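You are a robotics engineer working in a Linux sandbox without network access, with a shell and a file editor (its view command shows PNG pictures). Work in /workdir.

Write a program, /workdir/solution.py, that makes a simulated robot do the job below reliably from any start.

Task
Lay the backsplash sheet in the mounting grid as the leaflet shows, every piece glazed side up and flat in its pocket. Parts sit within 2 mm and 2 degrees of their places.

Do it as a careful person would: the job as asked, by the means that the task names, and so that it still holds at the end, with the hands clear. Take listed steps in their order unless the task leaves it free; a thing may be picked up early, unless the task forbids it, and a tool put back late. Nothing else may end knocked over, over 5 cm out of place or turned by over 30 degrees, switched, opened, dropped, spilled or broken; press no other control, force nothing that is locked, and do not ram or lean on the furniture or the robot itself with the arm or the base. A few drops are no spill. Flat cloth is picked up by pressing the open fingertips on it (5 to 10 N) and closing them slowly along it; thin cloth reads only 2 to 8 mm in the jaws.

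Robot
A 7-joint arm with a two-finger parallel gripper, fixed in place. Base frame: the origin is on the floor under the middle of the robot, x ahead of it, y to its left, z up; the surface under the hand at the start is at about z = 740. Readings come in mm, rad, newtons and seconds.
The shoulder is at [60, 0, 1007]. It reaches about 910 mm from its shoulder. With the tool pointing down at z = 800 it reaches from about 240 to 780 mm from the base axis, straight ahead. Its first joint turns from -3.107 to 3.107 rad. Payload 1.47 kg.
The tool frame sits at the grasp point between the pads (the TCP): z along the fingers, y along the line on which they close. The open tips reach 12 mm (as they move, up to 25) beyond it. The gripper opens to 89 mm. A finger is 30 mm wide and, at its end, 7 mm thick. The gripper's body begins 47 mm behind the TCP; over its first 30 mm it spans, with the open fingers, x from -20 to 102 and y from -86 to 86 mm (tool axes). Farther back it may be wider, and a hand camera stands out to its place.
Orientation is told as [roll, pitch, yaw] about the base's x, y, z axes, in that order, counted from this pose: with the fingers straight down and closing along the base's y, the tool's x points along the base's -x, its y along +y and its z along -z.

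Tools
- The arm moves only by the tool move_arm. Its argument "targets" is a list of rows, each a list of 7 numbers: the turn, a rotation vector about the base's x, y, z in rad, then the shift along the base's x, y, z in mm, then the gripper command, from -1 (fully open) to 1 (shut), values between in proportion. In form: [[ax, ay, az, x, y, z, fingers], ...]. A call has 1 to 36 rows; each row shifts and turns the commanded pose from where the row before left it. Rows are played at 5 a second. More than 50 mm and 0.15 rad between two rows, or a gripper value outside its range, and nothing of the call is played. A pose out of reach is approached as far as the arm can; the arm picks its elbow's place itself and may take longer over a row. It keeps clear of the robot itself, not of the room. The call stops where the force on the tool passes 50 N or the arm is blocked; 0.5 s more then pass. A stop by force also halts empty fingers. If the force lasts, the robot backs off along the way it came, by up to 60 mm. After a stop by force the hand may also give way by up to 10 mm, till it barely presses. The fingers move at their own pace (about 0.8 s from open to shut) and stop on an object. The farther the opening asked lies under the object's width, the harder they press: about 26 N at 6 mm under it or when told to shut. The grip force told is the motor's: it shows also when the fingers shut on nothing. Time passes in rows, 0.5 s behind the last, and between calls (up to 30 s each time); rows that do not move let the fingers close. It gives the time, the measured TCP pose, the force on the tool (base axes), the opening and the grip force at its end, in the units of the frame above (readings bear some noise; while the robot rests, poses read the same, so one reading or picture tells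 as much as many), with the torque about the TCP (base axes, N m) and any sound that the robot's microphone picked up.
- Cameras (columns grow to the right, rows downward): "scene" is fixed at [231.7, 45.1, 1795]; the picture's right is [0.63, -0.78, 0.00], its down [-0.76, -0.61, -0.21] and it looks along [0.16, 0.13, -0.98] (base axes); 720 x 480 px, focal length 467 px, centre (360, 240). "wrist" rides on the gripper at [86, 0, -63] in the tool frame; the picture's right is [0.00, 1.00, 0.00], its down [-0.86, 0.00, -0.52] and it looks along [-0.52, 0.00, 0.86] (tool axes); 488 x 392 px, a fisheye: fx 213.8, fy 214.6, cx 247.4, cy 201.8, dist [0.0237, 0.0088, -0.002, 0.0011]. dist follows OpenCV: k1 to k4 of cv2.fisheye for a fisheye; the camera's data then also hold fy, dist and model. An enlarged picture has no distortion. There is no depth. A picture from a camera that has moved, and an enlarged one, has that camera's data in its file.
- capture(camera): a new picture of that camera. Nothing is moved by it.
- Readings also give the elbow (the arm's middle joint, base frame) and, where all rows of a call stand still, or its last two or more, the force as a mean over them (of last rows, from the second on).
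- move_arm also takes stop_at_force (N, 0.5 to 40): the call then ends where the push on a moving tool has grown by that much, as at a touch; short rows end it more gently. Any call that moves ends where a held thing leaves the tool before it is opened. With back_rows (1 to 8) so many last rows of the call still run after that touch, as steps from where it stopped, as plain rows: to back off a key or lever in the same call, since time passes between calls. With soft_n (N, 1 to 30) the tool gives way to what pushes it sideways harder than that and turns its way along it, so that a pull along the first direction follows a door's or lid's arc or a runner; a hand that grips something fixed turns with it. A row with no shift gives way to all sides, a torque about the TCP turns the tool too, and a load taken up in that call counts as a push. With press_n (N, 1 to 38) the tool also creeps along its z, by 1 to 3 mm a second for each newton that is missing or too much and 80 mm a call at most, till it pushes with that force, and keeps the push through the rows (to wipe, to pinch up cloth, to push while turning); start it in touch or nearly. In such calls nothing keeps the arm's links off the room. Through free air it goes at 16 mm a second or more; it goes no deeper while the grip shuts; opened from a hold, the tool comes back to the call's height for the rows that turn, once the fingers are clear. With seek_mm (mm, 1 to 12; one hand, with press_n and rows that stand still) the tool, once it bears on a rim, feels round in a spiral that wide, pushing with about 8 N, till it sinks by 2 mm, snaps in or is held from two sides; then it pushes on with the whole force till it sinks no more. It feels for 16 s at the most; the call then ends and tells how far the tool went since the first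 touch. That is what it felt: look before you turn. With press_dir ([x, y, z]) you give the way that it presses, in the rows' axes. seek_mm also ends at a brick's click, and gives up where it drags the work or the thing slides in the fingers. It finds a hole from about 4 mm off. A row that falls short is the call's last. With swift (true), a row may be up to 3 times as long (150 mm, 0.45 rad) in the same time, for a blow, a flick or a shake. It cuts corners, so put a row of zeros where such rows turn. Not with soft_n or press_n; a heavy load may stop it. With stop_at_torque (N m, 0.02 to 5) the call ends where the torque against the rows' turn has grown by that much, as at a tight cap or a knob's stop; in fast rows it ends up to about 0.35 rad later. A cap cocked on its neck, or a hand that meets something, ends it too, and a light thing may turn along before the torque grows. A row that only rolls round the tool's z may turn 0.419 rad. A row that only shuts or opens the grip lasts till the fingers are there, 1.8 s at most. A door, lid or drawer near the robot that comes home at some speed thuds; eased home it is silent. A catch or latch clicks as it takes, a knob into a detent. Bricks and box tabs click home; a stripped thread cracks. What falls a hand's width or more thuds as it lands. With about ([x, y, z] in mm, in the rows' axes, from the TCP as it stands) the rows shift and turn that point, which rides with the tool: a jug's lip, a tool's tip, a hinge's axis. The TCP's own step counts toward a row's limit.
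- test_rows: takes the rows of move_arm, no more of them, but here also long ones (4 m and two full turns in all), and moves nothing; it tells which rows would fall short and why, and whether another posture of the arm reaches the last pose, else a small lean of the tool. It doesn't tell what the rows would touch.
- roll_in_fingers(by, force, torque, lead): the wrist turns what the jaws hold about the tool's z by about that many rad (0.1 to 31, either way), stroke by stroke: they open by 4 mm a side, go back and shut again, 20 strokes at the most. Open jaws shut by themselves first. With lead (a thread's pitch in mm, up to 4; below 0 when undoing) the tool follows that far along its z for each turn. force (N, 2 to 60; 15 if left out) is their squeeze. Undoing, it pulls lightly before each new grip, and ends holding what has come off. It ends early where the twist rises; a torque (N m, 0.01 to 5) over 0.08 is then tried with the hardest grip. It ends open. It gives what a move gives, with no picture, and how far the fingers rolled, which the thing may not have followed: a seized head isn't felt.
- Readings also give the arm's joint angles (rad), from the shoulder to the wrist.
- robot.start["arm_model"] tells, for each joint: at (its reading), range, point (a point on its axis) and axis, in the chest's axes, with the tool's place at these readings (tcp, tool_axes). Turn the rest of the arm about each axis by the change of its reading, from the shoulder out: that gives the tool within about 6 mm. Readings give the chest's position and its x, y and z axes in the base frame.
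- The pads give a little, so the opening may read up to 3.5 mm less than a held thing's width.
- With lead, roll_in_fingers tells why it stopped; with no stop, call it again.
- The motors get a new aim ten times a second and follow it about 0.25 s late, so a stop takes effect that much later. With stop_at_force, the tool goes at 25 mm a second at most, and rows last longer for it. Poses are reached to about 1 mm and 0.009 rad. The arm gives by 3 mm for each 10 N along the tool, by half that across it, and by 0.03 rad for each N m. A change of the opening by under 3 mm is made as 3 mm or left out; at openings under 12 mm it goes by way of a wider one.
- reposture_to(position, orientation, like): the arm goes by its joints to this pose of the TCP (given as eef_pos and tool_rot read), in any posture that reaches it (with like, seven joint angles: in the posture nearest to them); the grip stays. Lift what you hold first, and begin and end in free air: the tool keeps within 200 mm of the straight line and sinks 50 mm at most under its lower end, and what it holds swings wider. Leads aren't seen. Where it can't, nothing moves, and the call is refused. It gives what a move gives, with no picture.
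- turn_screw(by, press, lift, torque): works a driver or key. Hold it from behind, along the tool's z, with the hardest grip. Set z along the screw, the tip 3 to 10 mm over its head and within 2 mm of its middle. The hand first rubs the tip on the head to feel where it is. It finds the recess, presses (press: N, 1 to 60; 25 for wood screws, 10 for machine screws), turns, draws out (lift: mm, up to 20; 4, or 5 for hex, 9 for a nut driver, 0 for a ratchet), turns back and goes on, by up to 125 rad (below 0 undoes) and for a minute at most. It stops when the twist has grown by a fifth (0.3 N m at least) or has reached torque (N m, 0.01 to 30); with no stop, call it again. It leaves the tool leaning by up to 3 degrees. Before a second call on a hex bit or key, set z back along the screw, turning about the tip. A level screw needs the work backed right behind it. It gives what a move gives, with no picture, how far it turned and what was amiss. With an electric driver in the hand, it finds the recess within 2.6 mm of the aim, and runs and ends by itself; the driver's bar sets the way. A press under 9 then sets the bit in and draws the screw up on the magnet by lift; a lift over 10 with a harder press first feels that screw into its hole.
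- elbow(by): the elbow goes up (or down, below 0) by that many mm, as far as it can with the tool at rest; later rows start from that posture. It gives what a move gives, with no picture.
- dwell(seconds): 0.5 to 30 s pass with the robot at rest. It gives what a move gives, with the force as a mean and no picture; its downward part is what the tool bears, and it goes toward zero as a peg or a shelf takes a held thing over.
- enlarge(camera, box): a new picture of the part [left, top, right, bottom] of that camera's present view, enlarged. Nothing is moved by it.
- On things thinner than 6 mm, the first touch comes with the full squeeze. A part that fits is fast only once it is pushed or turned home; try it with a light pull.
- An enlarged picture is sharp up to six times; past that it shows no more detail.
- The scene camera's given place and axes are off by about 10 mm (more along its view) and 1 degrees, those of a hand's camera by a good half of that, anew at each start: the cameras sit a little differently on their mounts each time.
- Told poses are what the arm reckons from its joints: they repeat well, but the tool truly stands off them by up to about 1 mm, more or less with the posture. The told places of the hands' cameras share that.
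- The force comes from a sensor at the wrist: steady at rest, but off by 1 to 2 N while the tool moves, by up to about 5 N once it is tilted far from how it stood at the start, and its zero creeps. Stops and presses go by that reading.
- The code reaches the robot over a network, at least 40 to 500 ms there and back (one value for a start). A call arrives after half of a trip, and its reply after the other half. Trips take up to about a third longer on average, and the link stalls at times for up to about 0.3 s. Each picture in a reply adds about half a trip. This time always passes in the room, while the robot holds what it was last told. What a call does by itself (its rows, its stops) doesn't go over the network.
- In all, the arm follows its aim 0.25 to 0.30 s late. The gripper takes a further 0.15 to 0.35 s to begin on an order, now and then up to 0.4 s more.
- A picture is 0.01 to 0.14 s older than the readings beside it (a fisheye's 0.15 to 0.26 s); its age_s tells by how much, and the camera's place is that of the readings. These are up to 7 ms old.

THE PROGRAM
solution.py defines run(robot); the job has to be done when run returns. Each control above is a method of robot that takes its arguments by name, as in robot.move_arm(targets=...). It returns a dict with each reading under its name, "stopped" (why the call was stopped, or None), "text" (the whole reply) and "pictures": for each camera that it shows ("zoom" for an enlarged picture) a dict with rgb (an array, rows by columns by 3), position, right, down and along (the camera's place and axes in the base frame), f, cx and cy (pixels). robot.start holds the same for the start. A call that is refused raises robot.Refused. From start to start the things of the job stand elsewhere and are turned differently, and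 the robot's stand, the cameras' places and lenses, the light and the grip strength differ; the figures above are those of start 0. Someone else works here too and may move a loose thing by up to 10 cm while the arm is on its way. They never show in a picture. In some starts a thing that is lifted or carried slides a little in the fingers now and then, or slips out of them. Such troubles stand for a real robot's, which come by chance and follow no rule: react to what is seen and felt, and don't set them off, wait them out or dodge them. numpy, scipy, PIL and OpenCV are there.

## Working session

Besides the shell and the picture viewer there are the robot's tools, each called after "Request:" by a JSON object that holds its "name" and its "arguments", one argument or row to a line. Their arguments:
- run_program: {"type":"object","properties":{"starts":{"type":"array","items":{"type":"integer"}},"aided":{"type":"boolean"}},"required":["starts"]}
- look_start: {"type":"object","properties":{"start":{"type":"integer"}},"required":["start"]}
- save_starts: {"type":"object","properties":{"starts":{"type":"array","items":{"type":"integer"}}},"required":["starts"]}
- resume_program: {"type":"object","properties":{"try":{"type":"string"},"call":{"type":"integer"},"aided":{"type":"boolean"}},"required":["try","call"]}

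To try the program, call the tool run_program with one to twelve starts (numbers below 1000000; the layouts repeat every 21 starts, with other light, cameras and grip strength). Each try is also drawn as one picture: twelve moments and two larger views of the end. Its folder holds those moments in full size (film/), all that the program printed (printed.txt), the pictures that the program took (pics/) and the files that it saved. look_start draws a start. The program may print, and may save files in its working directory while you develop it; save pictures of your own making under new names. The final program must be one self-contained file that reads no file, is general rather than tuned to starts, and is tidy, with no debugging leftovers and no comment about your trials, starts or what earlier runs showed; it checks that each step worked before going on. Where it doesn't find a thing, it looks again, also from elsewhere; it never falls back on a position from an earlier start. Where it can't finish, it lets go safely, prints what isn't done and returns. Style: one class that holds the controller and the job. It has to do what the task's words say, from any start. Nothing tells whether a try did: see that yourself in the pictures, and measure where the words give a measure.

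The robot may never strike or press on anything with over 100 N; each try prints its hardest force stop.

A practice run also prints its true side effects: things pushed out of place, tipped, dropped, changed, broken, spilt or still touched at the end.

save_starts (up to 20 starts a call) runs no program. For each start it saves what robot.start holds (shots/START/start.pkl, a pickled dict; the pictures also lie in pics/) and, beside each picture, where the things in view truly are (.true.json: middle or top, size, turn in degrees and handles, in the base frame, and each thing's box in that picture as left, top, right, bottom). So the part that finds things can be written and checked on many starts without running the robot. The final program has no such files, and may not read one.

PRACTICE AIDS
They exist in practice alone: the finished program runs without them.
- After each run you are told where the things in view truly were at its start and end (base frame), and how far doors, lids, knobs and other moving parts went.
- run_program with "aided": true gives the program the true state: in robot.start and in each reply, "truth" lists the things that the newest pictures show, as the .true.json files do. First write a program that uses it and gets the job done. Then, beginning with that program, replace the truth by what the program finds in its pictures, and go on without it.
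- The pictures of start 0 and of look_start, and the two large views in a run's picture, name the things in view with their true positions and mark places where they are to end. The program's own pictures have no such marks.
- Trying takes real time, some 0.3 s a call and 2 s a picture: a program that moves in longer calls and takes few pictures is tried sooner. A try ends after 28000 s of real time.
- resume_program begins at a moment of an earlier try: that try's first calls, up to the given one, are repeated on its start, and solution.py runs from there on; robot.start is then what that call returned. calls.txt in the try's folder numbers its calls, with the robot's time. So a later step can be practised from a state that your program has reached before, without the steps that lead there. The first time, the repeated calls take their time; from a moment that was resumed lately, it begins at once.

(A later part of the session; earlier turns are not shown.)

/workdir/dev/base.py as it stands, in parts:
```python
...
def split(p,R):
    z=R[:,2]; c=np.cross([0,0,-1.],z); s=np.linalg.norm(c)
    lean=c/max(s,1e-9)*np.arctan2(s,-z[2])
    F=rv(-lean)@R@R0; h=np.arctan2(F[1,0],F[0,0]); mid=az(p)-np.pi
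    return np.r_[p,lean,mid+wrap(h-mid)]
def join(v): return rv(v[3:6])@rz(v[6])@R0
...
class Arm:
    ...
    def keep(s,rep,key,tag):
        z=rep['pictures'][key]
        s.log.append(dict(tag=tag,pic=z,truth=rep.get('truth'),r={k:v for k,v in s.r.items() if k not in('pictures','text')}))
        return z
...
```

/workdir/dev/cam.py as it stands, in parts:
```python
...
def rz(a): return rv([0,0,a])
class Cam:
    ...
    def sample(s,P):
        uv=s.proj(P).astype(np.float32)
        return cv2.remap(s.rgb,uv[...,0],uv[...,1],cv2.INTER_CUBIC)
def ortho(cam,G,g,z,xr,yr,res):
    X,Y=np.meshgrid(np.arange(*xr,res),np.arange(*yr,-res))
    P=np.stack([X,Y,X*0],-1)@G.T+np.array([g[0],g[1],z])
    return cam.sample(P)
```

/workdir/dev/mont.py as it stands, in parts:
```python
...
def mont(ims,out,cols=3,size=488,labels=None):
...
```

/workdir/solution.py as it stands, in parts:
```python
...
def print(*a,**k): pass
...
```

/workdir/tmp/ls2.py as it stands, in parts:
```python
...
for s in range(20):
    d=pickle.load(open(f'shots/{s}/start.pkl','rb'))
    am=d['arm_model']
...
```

View /workdir/tmp/a.png

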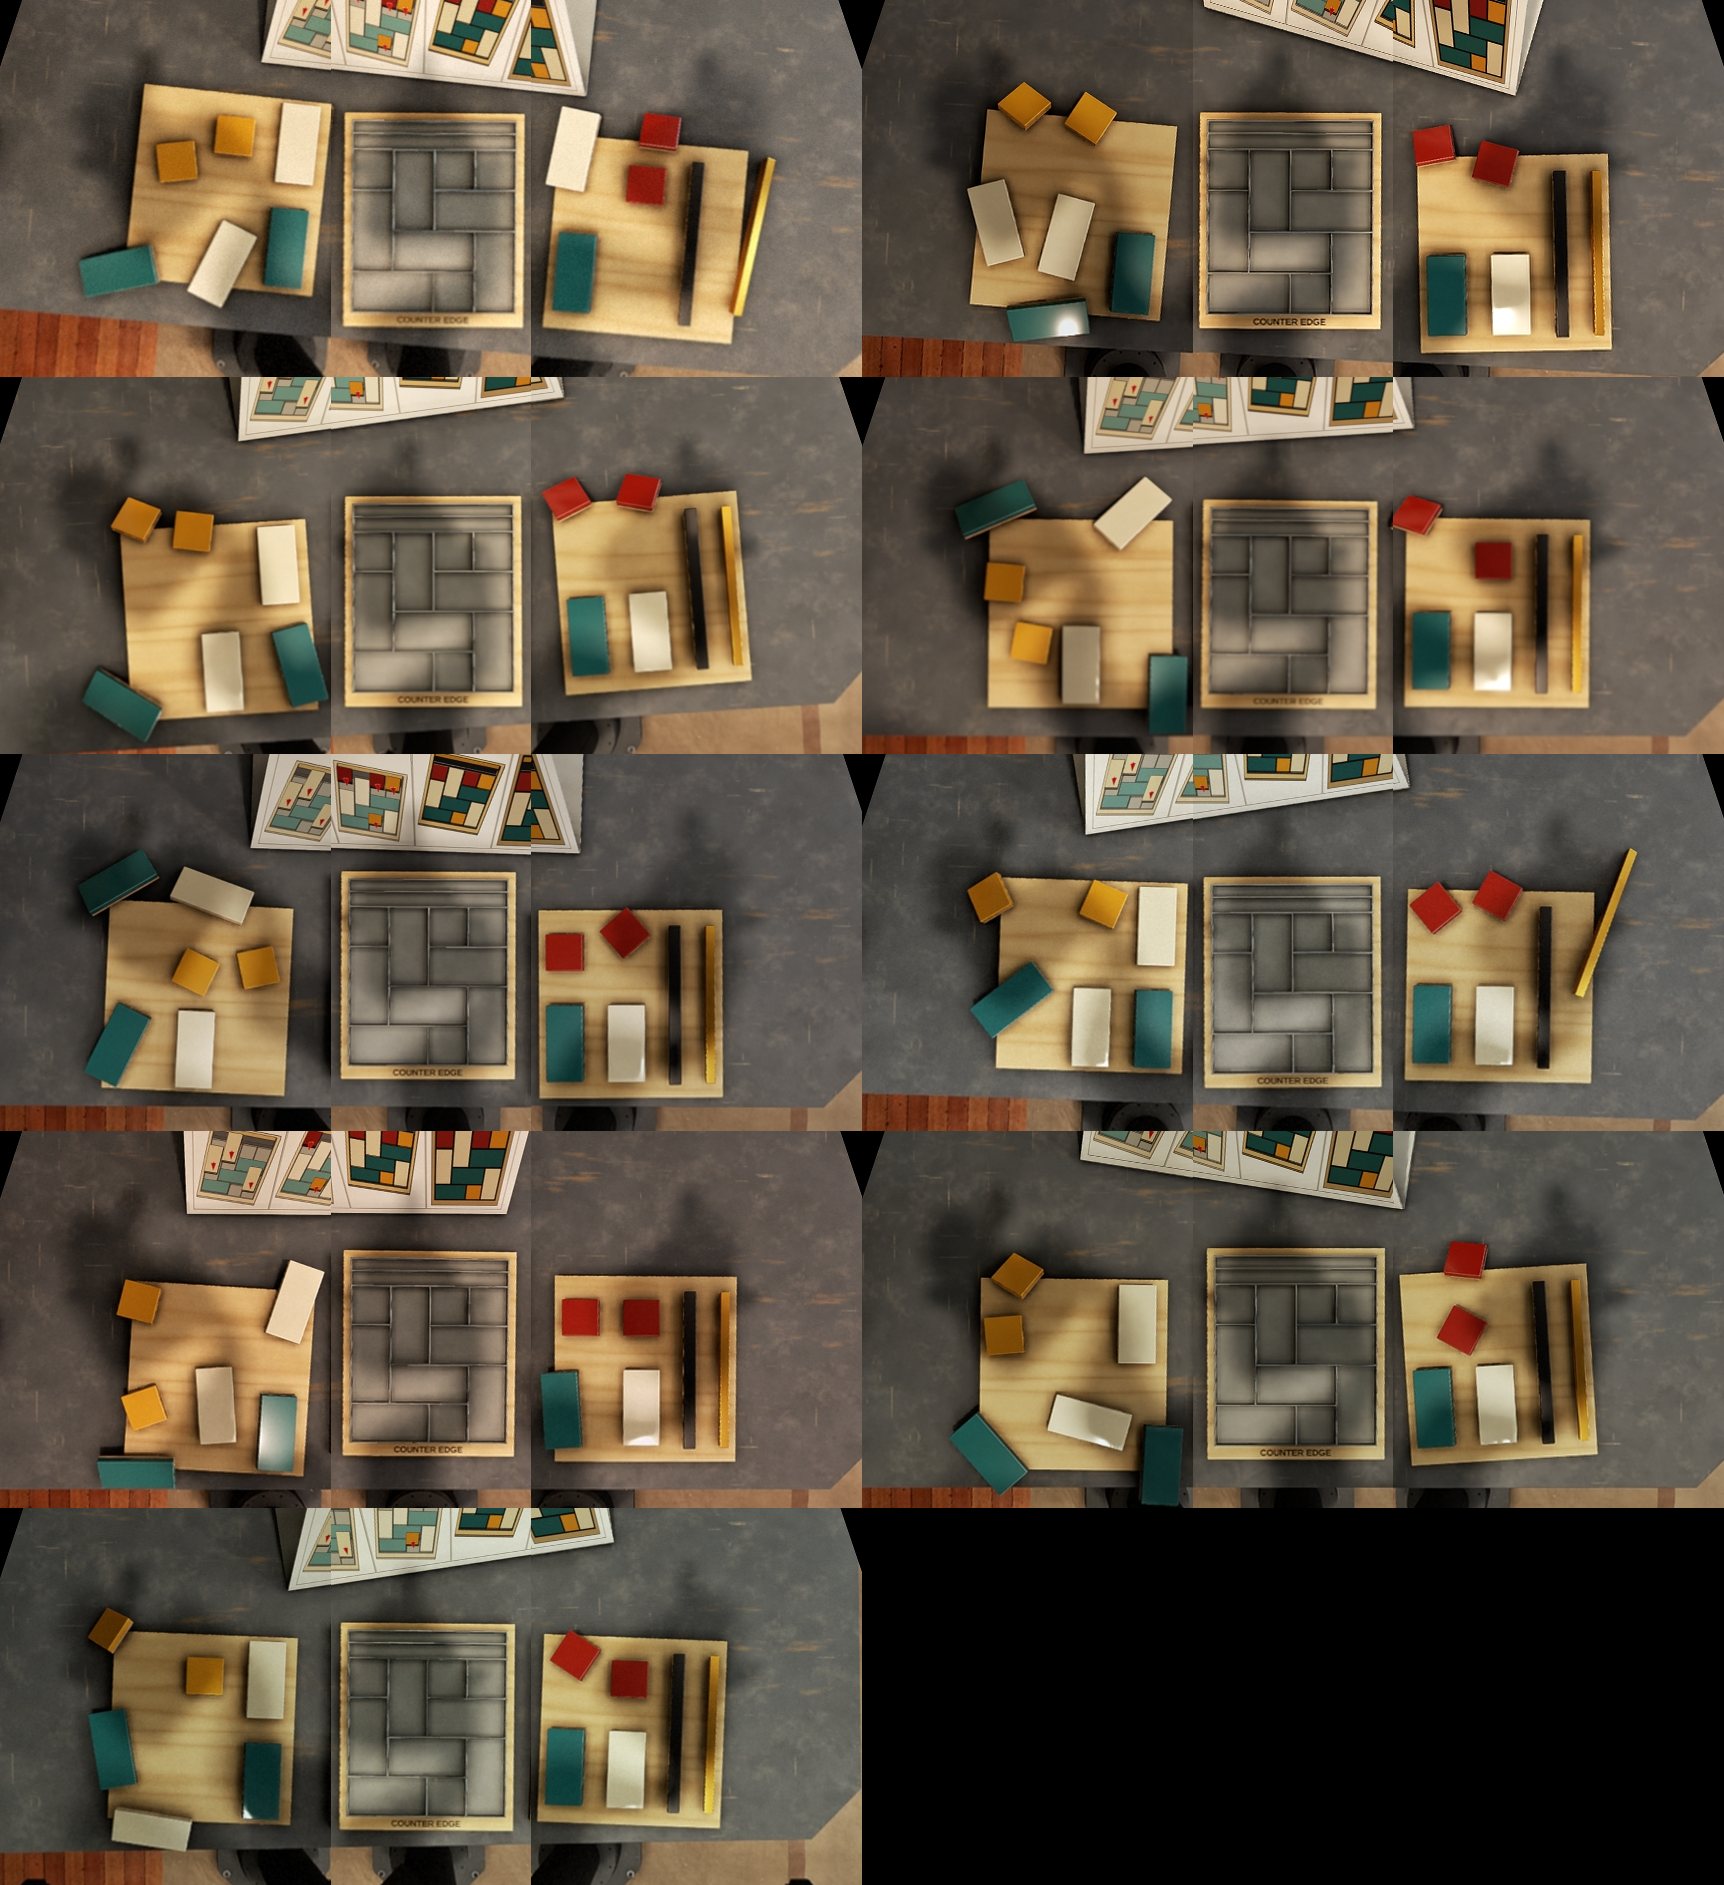

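```bash
cd /workdir; cat > tmp/col.py <<'E'
import pickle,cv2,sys
sys.path.insert(0,'dev')
from cam import *
import matplotlib; matplotlib.use('Agg'); import matplotlib.pyplot as plt
E
python3 -c "import matplotlib" 2>&1 | tail -1; cat > tmp/col.py <<'E'
import pickle,cv2,sys
sys.path.insert(0,'dev')
from cam import *
np.set_printoptions(precision=2,suppress=True,linewidth=200)
def ch(c):
    c=np.log(c.astype(float)+8); return np.stack([c[...,0]-c[...,1],c[...,1]-c[...,2],c.mean(-1)],-1)
for s in (3,4,5,8,9,12,16,17,19):
    L=pickle.load(open(f'runs/010_start{s}/log.pkl','rb'))
    out={}
    t=[t for t in L[3]['truth'] if 'grid' in t['name']][0]
    G=rz(np.radians(t['yaw'])); g=t['centre']
    for i,sx in ((2,1),(6,-1)):
        cam=Cam(L[i]['pic'])
        tb=np.median(ch(ortho(cam,G,g,740,sorted((sx*480,sx*540)),(200,0),3)).reshape(-1,3),0)
        out.setdefault('table',[]).append(tb)
        for t in L[i]['truth']:
            c=np.array(t['centre']); 
            if (G.T@(c-g))[0]*sx<100 or 'leaf' in t['name']: continue
            sz=np.array(t['size'])*.25
            v=np.median(ch(ortho(cam,rz(np.radians(t['yaw'])),c,c[2]+t['size'][2]/2,(-sz[0],sz[0]),(sz[1],-sz[1]),1)).reshape(-1,3),0)-tb
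            n=t['name'].split()[0]
            if n=='herringbone': n='teal' if v[0]<-.15 else 'cream'
            if n=='accent': n='red' if v[0]>.65 else 'amber'
            if 'board' in t['name']: n='wood'
            out.setdefault(n,[]).append(v)
    print(s,' '.join(f"{k}:"+','.join('(%.2f %.2f %.1f)'%tuple(x) for x in out[k][:3 if k in('teal','cream') else 2]) for k in ('table','wood','cream','amber','brass','red','teal','pencil') if k in out))
E
python3 tmp/col.py
```

```text
ModuleNotFoundError: No module named 'matplotlib'
3 table:(0.07 0.08 4.8),(0.10 0.13 4.5) wood:(0.15 0.38 0.2),(0.16 0.37 0.4) cream:(0.00 0.07 0.7),(-0.01 0.07 0.8),(-0.02 0.05 0.9) amber:(0.39 1.62 -0.2),(0.39 1.54 -0.2) brass:(0.56 1.34 -0.9) red:(1.45 0.37 -1.0),(1.44 0.41 -1.0) teal:(-1.03 -0.01 -0.7),(-0.67 -0.04 -0.0),(-0.79 -0.01 -0.0) pencil:(0.14 0.19 -1.5)
4 table:(0.07 0.07 4.6),(0.09 0.11 4.2) wood:(0.17 0.40 0.3),(0.19 0.39 0.3) cream:(0.03 0.15 0.5),(0.01 0.12 1.0),(0.06 0.18 0.6) amber:(0.37 1.57 0.1),(0.40 1.68 0.0) brass:(0.39 1.27 -0.2) red:(1.48 0.40 -0.7),(1.52 0.35 -1.1) teal:(-1.10 -0.03 -0.8),(-0.52 -0.01 -0.1),(-0.19 0.02 0.6) pencil:(0.05 0.04 -1.7)
5 table:(0.07 0.09 4.7),(0.09 0.12 4.4) wood:(0.17 0.40 0.1),(0.15 0.36 0.6) cream:(-0.01 0.06 0.7),(0.02 0.13 0.8),(-0.02 0.07 1.0) amber:(0.38 1.27 0.1),(0.41 1.65 -0.1) brass:(0.38 1.18 -0.4) red:(1.20 0.33 -0.5),(1.65 0.54 -1.0) teal:(-0.71 0.01 -0.3),(-0.70 -0.03 -0.1),(-0.73 0.01 -0.1) pencil:(0.09 0.09 -1.7)
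8 table:(0.08 0.08 4.7),(0.11 0.11 4.3) wood:(0.21 0.39 -0.0),(0.15 0.37 0.6) cream:(0.01 0.13 0.6),(0.02 0.14 0.6),(-0.01 0.11 1.0) amber:(0.26 1.17 0.4),(0.41 1.69 -0.2) brass:(0.22 0.67 0.2) red:(1.42 0.50 -0.8),(1.52 0.33 -1.1) teal:(-1.12 -0.02 -0.8),(-0.68 -0.02 -0.2),(-0.67 0.05 -0.5) pencil:(0.17 0.19 -1.4)
9 table:(0.04 0.03 4.6),(0.05 0.05 4.2) wood:(0.14 0.37 0.3),(0.16 0.38 0.7) cream:(0.04 0.17 0.5),(0.00 0.06 1.1),(0.08 0.22 0.7) amber:(0.32 1.34 0.4),(0.42 1.58 0.0) brass:(0.39 1.31 -0.6) red:(1.46 0.40 -0.7),(1.60 0.37 -1.1) teal:(-0.72 0.01 -0.4),(-0.90 0.00 -0.0),(-0.78 0.06 -0.6) pencil:(0.08 0.07 -1.1)
12 table:(0.01 0.03 4.7),(0.01 0.05 4.4) wood:(0.17 0.38 0.2),(0.18 0.38 0.5) cream:(0.01 0.06 0.7),(0.04 0.14 0.8),(0.02 0.09 1.0) amber:(0.33 1.53 0.2),(0.49 1.62 -0.3) brass:(0.28 1.07 0.1) red:(1.43 0.41 -0.7),(1.44 0.42 -0.7) teal:(-0.71 0.01 -0.2),(-0.53 -0.01 0.1),(-0.98 -0.00 -0.5) pencil:(0.05 0.05 -1.7)
16 table:(0.11 0.08 4.6),(0.13 0.10 4.3) wood:(0.18 0.39 0.1),(0.13 0.35 0.7) cream:(-0.01 0.06 0.7),(0.03 0.16 0.7),(-0.02 0.08 1.1) amber:(0.25 1.29 0.4),(0.41 1.64 -0.1) brass:(0.35 1.19 -0.2) red:(1.46 0.41 -0.7),(1.54 0.36 -1.1) teal:(-1.07 -0.01 -0.8),(-0.20 -0.01 0.8),(-0.81 -0.01 0.1) pencil:(0.09 0.09 -1.8)
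17 table:(0.02 0.06 4.6),(0.04 0.10 4.3) wood:(0.20 0.40 0.1),(0.13 0.36 0.7) cream:(0.01 0.09 0.7),(0.02 0.12 0.8),(0.03 0.15 0.8) amber:(0.43 1.68 -0.3),(0.45 1.66 -0.3) brass:(0.43 1.16 -0.8) red:(1.42 0.38 -0.7),(1.69 0.52 -1.0) teal:(-0.77 0.02 -0.5),(-0.97 -0.04 -0.6),(-0.87 -0.00 0.0) pencil:(0.10 0.09 -1.9)
19 table:(0.00 0.07 4.7),(0.00 0.08 4.2) wood:(0.18 0.38 0.1),(0.16 0.39 0.6) cream:(0.01 0.10 0.6),(0.05 0.17 0.7),(0.03 0.15 0.9) amber:(0.43 1.68 -0.1),(0.52 1.49 -0.6) brass:(0.26 0.80 -0.1) red:(1.49 0.45 -0.7),(1.53 0.38 -1.1) teal:(-1.10 0.00 -0.8),(-1.06 -0.02 -0.6),(-0.99 0.00 -0.2) pencil:(0.15 0.20 -1.6)
```

```bash
cd /workdir; cat > tmp/leaf.py <<'E'
import pickle,cv2,sys,json
sys.path.insert(0,'dev')
from cam import *
# rectify the leaflet's lower row from each start's scene picture via its paper outline
ims=[]
for s in range(20):
    im=cv2.imread(f'shots/{s}/pics/000_scene.png')
    d=pickle.load(open(f'shots/{s}/start.pkl','rb')); cam=Cam(d['pictures']['scene'])
    T=json.load(open(f'shots/{s}/pics/000_scene.true.json'))['things']
    g=[t for t in T if 'grid' in t['name']][0]; G=rz(np.radians(g['yaw']))
    X,Y=np.meshgrid(np.arange(-60,330,1.),np.arange(200,-50,-1.))
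    P=np.stack([X,215+Y*.34,Y*.94],-1)@G.T+[g['centre'][0],g['centre'][1],740]
    o=cam.sample(P)[...,::-1].copy(); cv2.putText(o,str(s),(5,20),0,.7,(0,255,0),2); ims.append(o)
cv2.imwrite('tmp/a.png',np.vstack([np.hstack(ims[i:i+4]) for i in range(0,20,4)]))
E
python3 tmp/leaf.py
```

```text
(no output)
```

View /workdir/tmp/a.png

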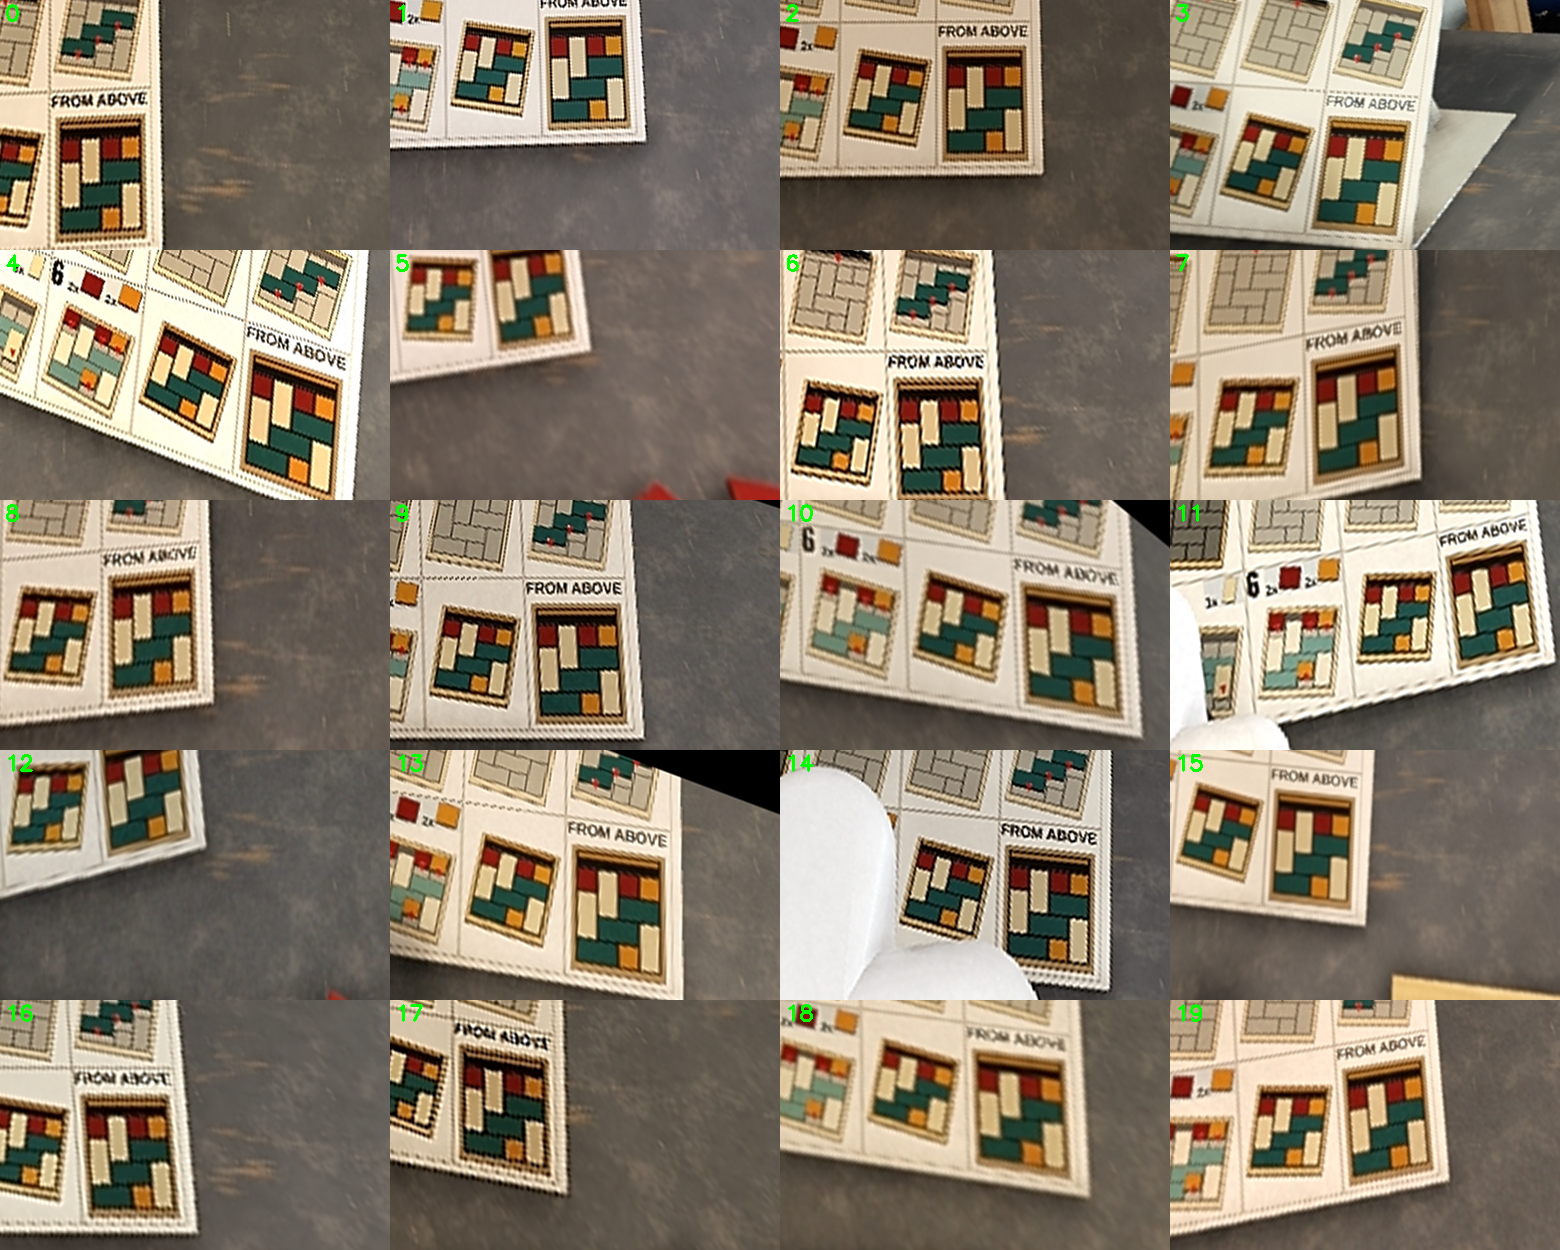

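```bash
cd /workdir; ls; cat dev/base.py; cat dev/cam.py; cat dev/mont.py; ls dev runs
```

```text
dev
pics
runs
shots
solution.py
start0
tmp
import numpy as np, cv2, pickle, time
from scipy.spatial.transform import Rotation as Rot
R0=np.diag([-1.,1,-1])
def rv(v): return Rot.from_rotvec(v).as_matrix()
def rz(a): return rv([0,0,a])
def wrap(a): return (a+np.pi)%(2*np.pi)-np.pi
SH=np.array([60.,0,1007])
def az(p): return np.arctan2(p[1]-SH[1],p[0]-SH[0])
def split(p,R):
    z=R[:,2]; c=np.cross([0,0,-1.],z); s=np.linalg.norm(c)
    lean=c/max(s,1e-9)*np.arctan2(s,-z[2])
    F=rv(-lean)@R@R0; h=np.arctan2(F[1,0],F[0,0]); mid=az(p)-np.pi
    return np.r_[p,lean,mid+wrap(h-mid)]
def join(v): return rv(v[3:6])@rz(v[6])@R0
def tip(w): return np.sqrt(55**2-(w/2-9)**2)-30
def proj(pic,P):
    A=np.array([pic['right'],pic['down'],pic['along']]).T
    q=(np.asarray(P)-pic['position'])@A
    r=np.hypot(q[...,0],q[...,1])+1e-9; t=np.arctan2(r,q[...,2]); k=pic['dist']; t2=t*t
    m=t*(1+t2*(k[0]+t2*(k[1]+t2*(k[2]+t2*k[3]))))/r
    return np.stack([pic['f']*q[...,0]*m+pic['cx'],pic['fy']*q[...,1]*m+pic['cy']],-1)
class Arm:
    def __init__(s,robot):
        s.robot=robot; s.r=robot.start; s.g=1-s.r['opening']/44.6; s.log=[]; s.g=float(np.clip(s.g,-1,1))
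        if s.r['grasp_force']>5: s.g=1.
        s.cp=s.p; s.cR=s.R
        s.lens=dict(f=213.8,fy=214.6,cx=247.4,cy=201.8,dist=[0.0237,0.0088,-0.002,0.0011])
    @property
    def p(s): return np.array(s.r['eef_pos'])
    @property
    def R(s): return Rot.from_euler('xyz',s.r['tool_rot']).as_matrix()@R0
    def rows(s,rows,**k):
        s.r=s.robot.move_arm(targets=[[float(v) for v in r] for r in rows],**k)
        return s.r
    def posture(s,p,R):
        p=np.array(p,float); v=split(p,R); a=az(p); out=np.array([np.cos(a),np.sin(a),0])
        z=R[:,2]; u=out-z*(out@z); u/=np.linalg.norm(u)
        w=p-247*z-76*u-SH; r=np.hypot(w[0],w[1]); d=min(np.linalg.norm(w),648)
        g=np.arccos((297.7**2+351.2**2-d*d)/(2*297.7*351.2))
        b=np.arccos((297.7**2+d*d-351.2**2)/(2*297.7*d))
        q2=np.arctan2(r,w[2])-b-0.177; q4=np.pi+.4-g
        like=[a,q2,0,q4,0,np.pi-q2-q4-np.arcsin(out@z),a-np.pi-v[6]]
        s.r=s.robot.reposture_to(position=[float(x) for x in p],orientation=[float(x) for x in Rot.from_matrix(R@R0).as_euler('xyz')],like=[float(x) for x in like])
        s.cp=p; s.cR=R
        print('posture',np.round(like,2),s.r['joint angles'],np.round(s.p-p,1),s.r['time_s'])
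    def go(s,p,R=None,w=None,step=45,hold=0,**k):
        if w is not None: s.g=float(np.clip(1-w/44.6,-1,1))
        if R is None: R=s.cR
        p=np.array(p,float); d=p-s.cp
        A=split(s.cp,s.cR); B=split(p,R)
        n=int(max(1,np.ceil(np.linalg.norm(d)/step),np.ceil((np.linalg.norm((B-A)[3:6])+abs((B-A)[6]))/0.14)))
        Rs=[join(A+(B-A)*i/n) for i in range(n+1)]
        rows=[[*Rot.from_matrix(Rs[i+1]@Rs[i].T).as_rotvec(),*(d/n),s.g] for i in range(n)]+[[0]*6+[s.g]]*hold
        for i in range(0,len(rows),36):
            s.rows(rows[i:i+36],**k)
            if s.r['stopped'] or 'out of reach' in s.r['text']: break
        if 'out of reach' in s.r['text']:
            print(s.r['text']); s.cp=s.p; s.cR=s.R
        elif s.r['stopped']:
            L=np.linalg.norm(d)
            s.cp=s.cp+d/L*((s.p-s.cp)@d/L) if L>0 else s.p; s.cR=R
        else: s.cp=p; s.cR=R
        e=s.p-p; er=Rot.from_matrix(s.R@R.T).as_rotvec()
        print('go',np.round(p,1),'err',np.round(e,1),np.round(er*1000),'F',s.r['force'],'open',s.r['opening'],s.r['grasp_force'],(s.r['stopped'] or '')[:60],'t',s.r['time_s'],'q',np.round(s.r['joint angles'],1)[[0,2,4,6]])
        return s.r
    def keep(s,rep,key,tag):
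        z=rep['pictures'][key]
        s.log.append(dict(tag=tag,pic=z,truth=rep.get('truth'),r={k:v for k,v in s.r.items() if k not in('pictures','text')}))
        return z
    def zoom(s,box,cam='wrist',tag=''):
        return s.keep(s.robot.enlarge(camera=cam,box=[int(b) for b in box]),'zoom',tag)
    def zoom_on(s,P,tag=''):
        R=s.R; pic=dict(s.lens,position=s.p+R@[86,0,-63],right=R@[0,1,0],down=R@[-.857,0,-.515],along=R@[-.515,0,.857])
        uv=proj(pic,P); lo=np.maximum(uv.min(0),0); hi=np.minimum(uv.max(0),[488,392])
        return s.zoom([*lo,*hi],tag=tag)
    def cap(s,cam='wrist',tag=''):
        return s.keep(s.robot.capture(camera=cam),cam,tag)
    def save(s): pickle.dump(s.log,open('log.pkl','wb'))
    def view_pose(s,c,heading,lean):
        F=rz(heading)@R0; R=F@rv([0,lean,0]); return np.array(c)-R@[86,0,-63],R
def truth(robot,name):
    return [t for t in robot.start['truth'] if name in t['name']]
import numpy as np, cv2
from scipy.spatial.transform import Rotation as Rot
from scipy.ndimage import map_coordinates
def rv(v): return Rot.from_rotvec(v).as_matrix()
def rz(a): return rv([0,0,a])
class Cam:
    def __init__(s,pic,corr=np.zeros(6)):
        s.pic=pic; s.rgb=pic['rgb']
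        A=np.array([pic['right'],pic['down'],pic['along']]).T
        u,_,v=np.linalg.svd(A); s.A0=u@v; s.p0=np.array(pic['position'],float)
        s.set(corr)
    def set(s,c):
        s.A=s.A0@rv(c[3:]); s.p=s.p0+s.A0@c[:3]
    def proj(s,P):
        q=(np.asarray(P)-s.p)@s.A; pic=s.pic
        if 'dist' in pic:
            r=np.hypot(q[...,0],q[...,1])+1e-9; t=np.arctan2(r,q[...,2]); k=pic['dist']; t2=t*t
            m=t*(1+t2*(k[0]+t2*(k[1]+t2*(k[2]+t2*k[3]))))/r
        else: m=1/np.maximum(q[...,2],1e-3)
        return np.stack([pic['f']*q[...,0]*m+pic['cx']-.5,pic.get('fy',pic['f'])*q[...,1]*m+pic['cy']-.5],-1)
    def sample(s,P):
        uv=s.proj(P).astype(np.float32)
        return cv2.remap(s.rgb,uv[...,0],uv[...,1],cv2.INTER_CUBIC)
def ortho(cam,G,g,z,xr,yr,res):
    X,Y=np.meshgrid(np.arange(*xr,res),np.arange(*yr,-res))
    P=np.stack([X,Y,X*0],-1)@G.T+np.array([g[0],g[1],z])
    return cam.sample(P)
import cv2,sys,numpy as np
def mont(ims,out,cols=3,size=488,labels=None):
    o=[]
    for i,im in enumerate(ims):
        s=size/max(im.shape[:2]); im=cv2.resize(im,None,fx=s,fy=s,interpolation=cv2.INTER_AREA if s<1 else cv2.INTER_CUBIC)
        c=np.zeros((size,size,3),np.uint8); c[:im.shape[0],:im.shape[1]]=im[:size,:size]
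        if labels: cv2.putText(c,labels[i],(4,16),0,.5,(0,255,0),1)
        o.append(c)
    while len(o)%cols: o.append(np.zeros_like(o[0]))
    cv2.imwrite(out,np.vstack([np.hstack(o[i:i+cols]) for i in range(0,len(o),cols)]))
if __name__=='__main__':
    fs=sys.argv[4:]
    mont([cv2.imread(f) for f in fs],sys.argv[1],int(sys.argv[2]),int(sys.argv[3]),[f.split('/')[-1] for f in fs])
dev:
base.py
cam.py
mont.py

runs:
002_start1
003_start9
004_start7
005_start7
006_start1
007_start1
008_start1
009_start7
010_start12
010_start16
010_start17
010_start19
010_start3
010_start4
010_start5
010_start8
010_start9
```

```bash
cd /workdir; cat solution.py | tail -60; python3 -c "
import pickle
L=pickle.load(open('runs/010_start3/log.pkl','rb'))
for e in L: print(e['tag'], e['pic']['rgb'].shape, {k:v for k,v in e['pic'].items() if k!='rgb'} if e['tag']=='over' else '')
for t in L[0]['truth']: print(t)
"
```

```text
        s.r=s.robot.reposture_to(position=[float(x) for x in p],orientation=[float(x) for x in Rot.from_matrix(R@R0).as_euler('xyz')],like=[float(x) for x in like])
        s.cp=p; s.cR=R
        print('posture',np.round(like,2),s.r['joint angles'],np.round(s.p-p,1),s.r['time_s'])
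    def go(s,p,R=None,w=None,step=45,hold=0,**k):
        if w is not None: s.g=float(np.clip(1-w/44.6,-1,1))
        if R is None: R=s.cR
        p=np.array(p,float); d=p-s.cp
        A=split(s.cp,s.cR); B=split(p,R)
        n=int(max(1,np.ceil(np.linalg.norm(d)/step),np.ceil((np.linalg.norm((B-A)[3:6])+abs((B-A)[6]))/0.14)))
        Rs=[join(A+(B-A)*i/n) for i in range(n+1)]
        rows=[[*Rot.from_matrix(Rs[i+1]@Rs[i].T).as_rotvec(),*(d/n),s.g] for i in range(n)]+[[0]*6+[s.g]]*hold
        for i in range(0,len(rows),36):
            s.rows(rows[i:i+36],**k)
            if s.r['stopped'] or 'out of reach' in s.r['text']: break
        if 'out of reach' in s.r['text']:
            print(s.r['text']); s.cp=s.p; s.cR=s.R
        elif s.r['stopped']:
            L=np.linalg.norm(d)
            s.cp=s.cp+d/L*((s.p-s.cp)@d/L) if L>0 else s.p; s.cR=R
        else: s.cp=p; s.cR=R
        e=s.p-p; er=Rot.from_matrix(s.R@R.T).as_rotvec()
        print('go',np.round(p,1),'err',np.round(e,1),np.round(er*1000),'F',s.r['force'],'open',s.r['opening'],s.r['grasp_force'],(s.r['stopped'] or '')[:60],'t',s.r['time_s'],'q',np.round(s.r['joint angles'],1)[[0,2,4,6]])
        return s.r
    def keep(s,rep,key,tag):
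        z=rep['pictures'][key]
        s.log.append(dict(tag=tag,pic=z,truth=rep.get('truth'),r={k:v for k,v in s.r.items() if k not in('pictures','text')}))
        return z
    def zoom(s,box,cam='wrist',tag=''):
        return s.keep(s.robot.enlarge(camera=cam,box=[int(b) for b in box]),'zoom',tag)
    def zoom_on(s,P,tag=''):
        R=s.R; pic=dict(s.lens,position=s.p+R@[86,0,-63],right=R@[0,1,0],down=R@[-.857,0,-.515],along=R@[-.515,0,.857])
        uv=proj(pic,P); lo=np.maximum(uv.min(0),0); hi=np.minimum(uv.max(0),[488,392])
        return s.zoom([*lo,*hi],tag=tag)
    def cap(s,cam='wrist',tag=''):
        return s.keep(s.robot.capture(camera=cam),cam,tag)
    def save(s): pickle.dump(s.log,open('log.pkl','wb'))
    def view_pose(s,c,heading,lean):
        F=rz(heading)@R0; R=F@rv([0,lean,0]); return np.array(c)-R@[86,0,-63],R
def truth(robot,name):
    return [t for t in robot.start['truth'] if name in t['name']]
def print(*a,**k): pass
def run(robot):
    a=Arm(robot)
    a0=az(a.p); out=np.array([np.cos(a0),np.sin(a0),0])
    p,R=a.view_pose(SH*[1,1,0]+540*out+[0,0,1180],a0-np.pi,.2)
    a.posture(p,R)
    a.cap(tag='over')
    t=[t for t in a.log[-1]['truth']+robot.start['truth'] if 'grid' in t['name']][0]; g=np.array(t['centre']); g[2]=0; gy=np.radians(t['yaw'])
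    G=rz(gy)
    for x in (300,0,-300):
        c=g+G@[x,10,1110]
        p,R=a.view_pose(c,gy-np.pi/2,.2)
        a.go(p,R,hold=1)
        a.cap(tag='wide')
        a.zoom([120,0,375,235],tag='survey')
    for h,lean in ((0,.1),(-np.pi/2,.1),(-np.pi,.1)):
        p,R=a.view_pose(g+[0,0,1000],gy+h,lean)
        a.go(p,R,hold=1)
        a.zoom([135,0,360,225],tag='calib')
    a.save()
over (392, 488, 3) {'position': array([ 597. ,   61.2, 1179.5]), 'right': array([ 1.143e-01, -9.935e-01,  8.000e-04]), 'down': array([-0.9355, -0.1072,  0.3367]), 'along': array([-0.3344, -0.0393, -0.9416]), 'f': 213.8, 'cx': 247.4, 'cy': 201.8, 'fy': 214.6, 'dist': array([ 0.0237,  0.0088, -0.002 ,  0.0011]), 'model': 'fisheye', 'age_s': 0.192}
wide (392, 488, 3) 
survey (488, 488, 3) 
wide (392, 488, 3) 
survey (488, 488, 3) 
wide (392, 488, 3) 
survey (488, 488, 3) 
calib (488, 488, 3) 
calib (488, 488, 3) 
calib (488, 488, 3) 
{'name': 'tile mounting grid', 'centre': [491.0, 18.0, 748.0], 'size': [232.0, 276.0, 17.0], 'yaw': -85.0, 'tilt': 0, 'foot_top_z': [740.0, 757.0]}
{'name': 'herringbone tile', 'centre': [439.0, 209.0, 757.0], 'size': [100.0, 48.0, 10.0], 'yaw': -1.0, 'tilt': 0, 'foot_top_z': [752.0, 762.0]}
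{'name': 'herringbone tile', 'centre': [412.0, 288.0, 757.0], 'size': [100.0, 48.0, 10.0], 'yaw': 158.0, 'tilt': 0, 'foot_top_z': [752.0, 762.0]}
{'name': 'herringbone tile', 'centre': [390.0, 419.0, 756.0], 'size': [100.0, 48.0, 10.0], 'yaw': -71.0, 'tilt': 11, 'foot_top_z': [740.0, 772.0]}
{'name': 'herringbone tile', 'centre': [571.0, 207.0, 757.0], 'size': [100.0, 48.0, 10.0], 'yaw': -1.0, 'tilt': 0, 'foot_top_z': [752.0, 762.0]}
{'name': 'herringbone tile', 'centre': [442.0, -173.0, 757.0], 'size': [100.0, 48.0, 10.0], 'yaw': 0.0, 'tilt': 0, 'foot_top_z': [752.0, 762.0]}
{'name': 'herringbone tile', 'centre': [597.0, -157.0, 757.0], 'size': [100.0, 48.0, 10.0], 'yaw': 173.0, 'tilt': 0, 'foot_top_z': [752.0, 762.0]}
{'name': 'accent tile', 'centre': [574.0, 287.0, 757.0], 'size': [48.0, 48.0, 10.0], 'yaw': -1.0, 'tilt': 0, 'foot_top_z': [752.0, 762.0]}
{'name': 'accent tile', 'centre': [630.0, -265.0, 753.0], 'size': [48.0, 48.0, 10.0], 'yaw': -93.0, 'tilt': 19, 'foot_top_z': [740.0, 766.0]}
{'name': 'accent tile', 'centre': [560.0, -253.0, 757.0], 'size': [48.0, 48.0, 10.0], 'yaw': 0.0, 'tilt': 0, 'foot_top_z': [752.0, 762.0]}
{'name': 'accent tile', 'centre': [535.0, 356.0, 757.0], 'size': [48.0, 48.0, 10.0], 'yaw': -79.0, 'tilt': 0, 'foot_top_z': [752.0, 762.0]}
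{'name': 'pencil liner', 'centre': [492.0, -316.0, 760.0], 'size': [204.0, 16.0, 16.0], 'yaw': 0.0, 'tilt': 0, 'foot_top_z': [752.0, 768.0]}
{'name': 'brass edge trim', 'centre': [509.0, -394.0, 753.0], 'size': [204.0, 12.0, 12.0], 'yaw': -8.0, 'tilt': 20, 'foot_top_z': [740.0, 766.0]}
{'name': 'backsplash leaflet', 'centre': [771.0, 47.0, 873.0], 'size': [420.0, 193.0, 265.0], 'yaw': -91.0, 'tilt': 0, 'foot_top_z': [740.0, 1005.0]}
{'name': 'tile board', 'centre': [506.0, 288.0, 746.0], 'size': [244.0, 250.0, 12.0], 'yaw': -91.0, 'tilt': 0, 'foot_top_z': [740.0, 752.0]}
```

View /workdir/start0/pics/000_scene.png

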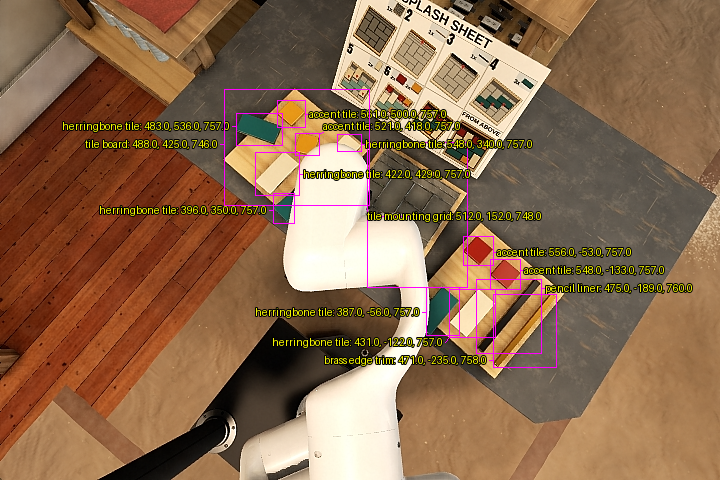

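```bash
cd /workdir; python3 -c "
import pickle,sys,cv2
sys.path.insert(0,'dev')
from mont import mont
ims=[];lab=[]
for s in (3,9):
    L=pickle.load(open(f'runs/010_start{s}/log.pkl','rb'))
    for i in (0,2,6):
        ims.append(L[i]['pic']['rgb'][...,::-1].copy()); lab.append(f'{s} {L[i][\"tag\"]}')
mont(ims,'tmp/m.png',3,488,lab)
"
```

```text
(no output)
```

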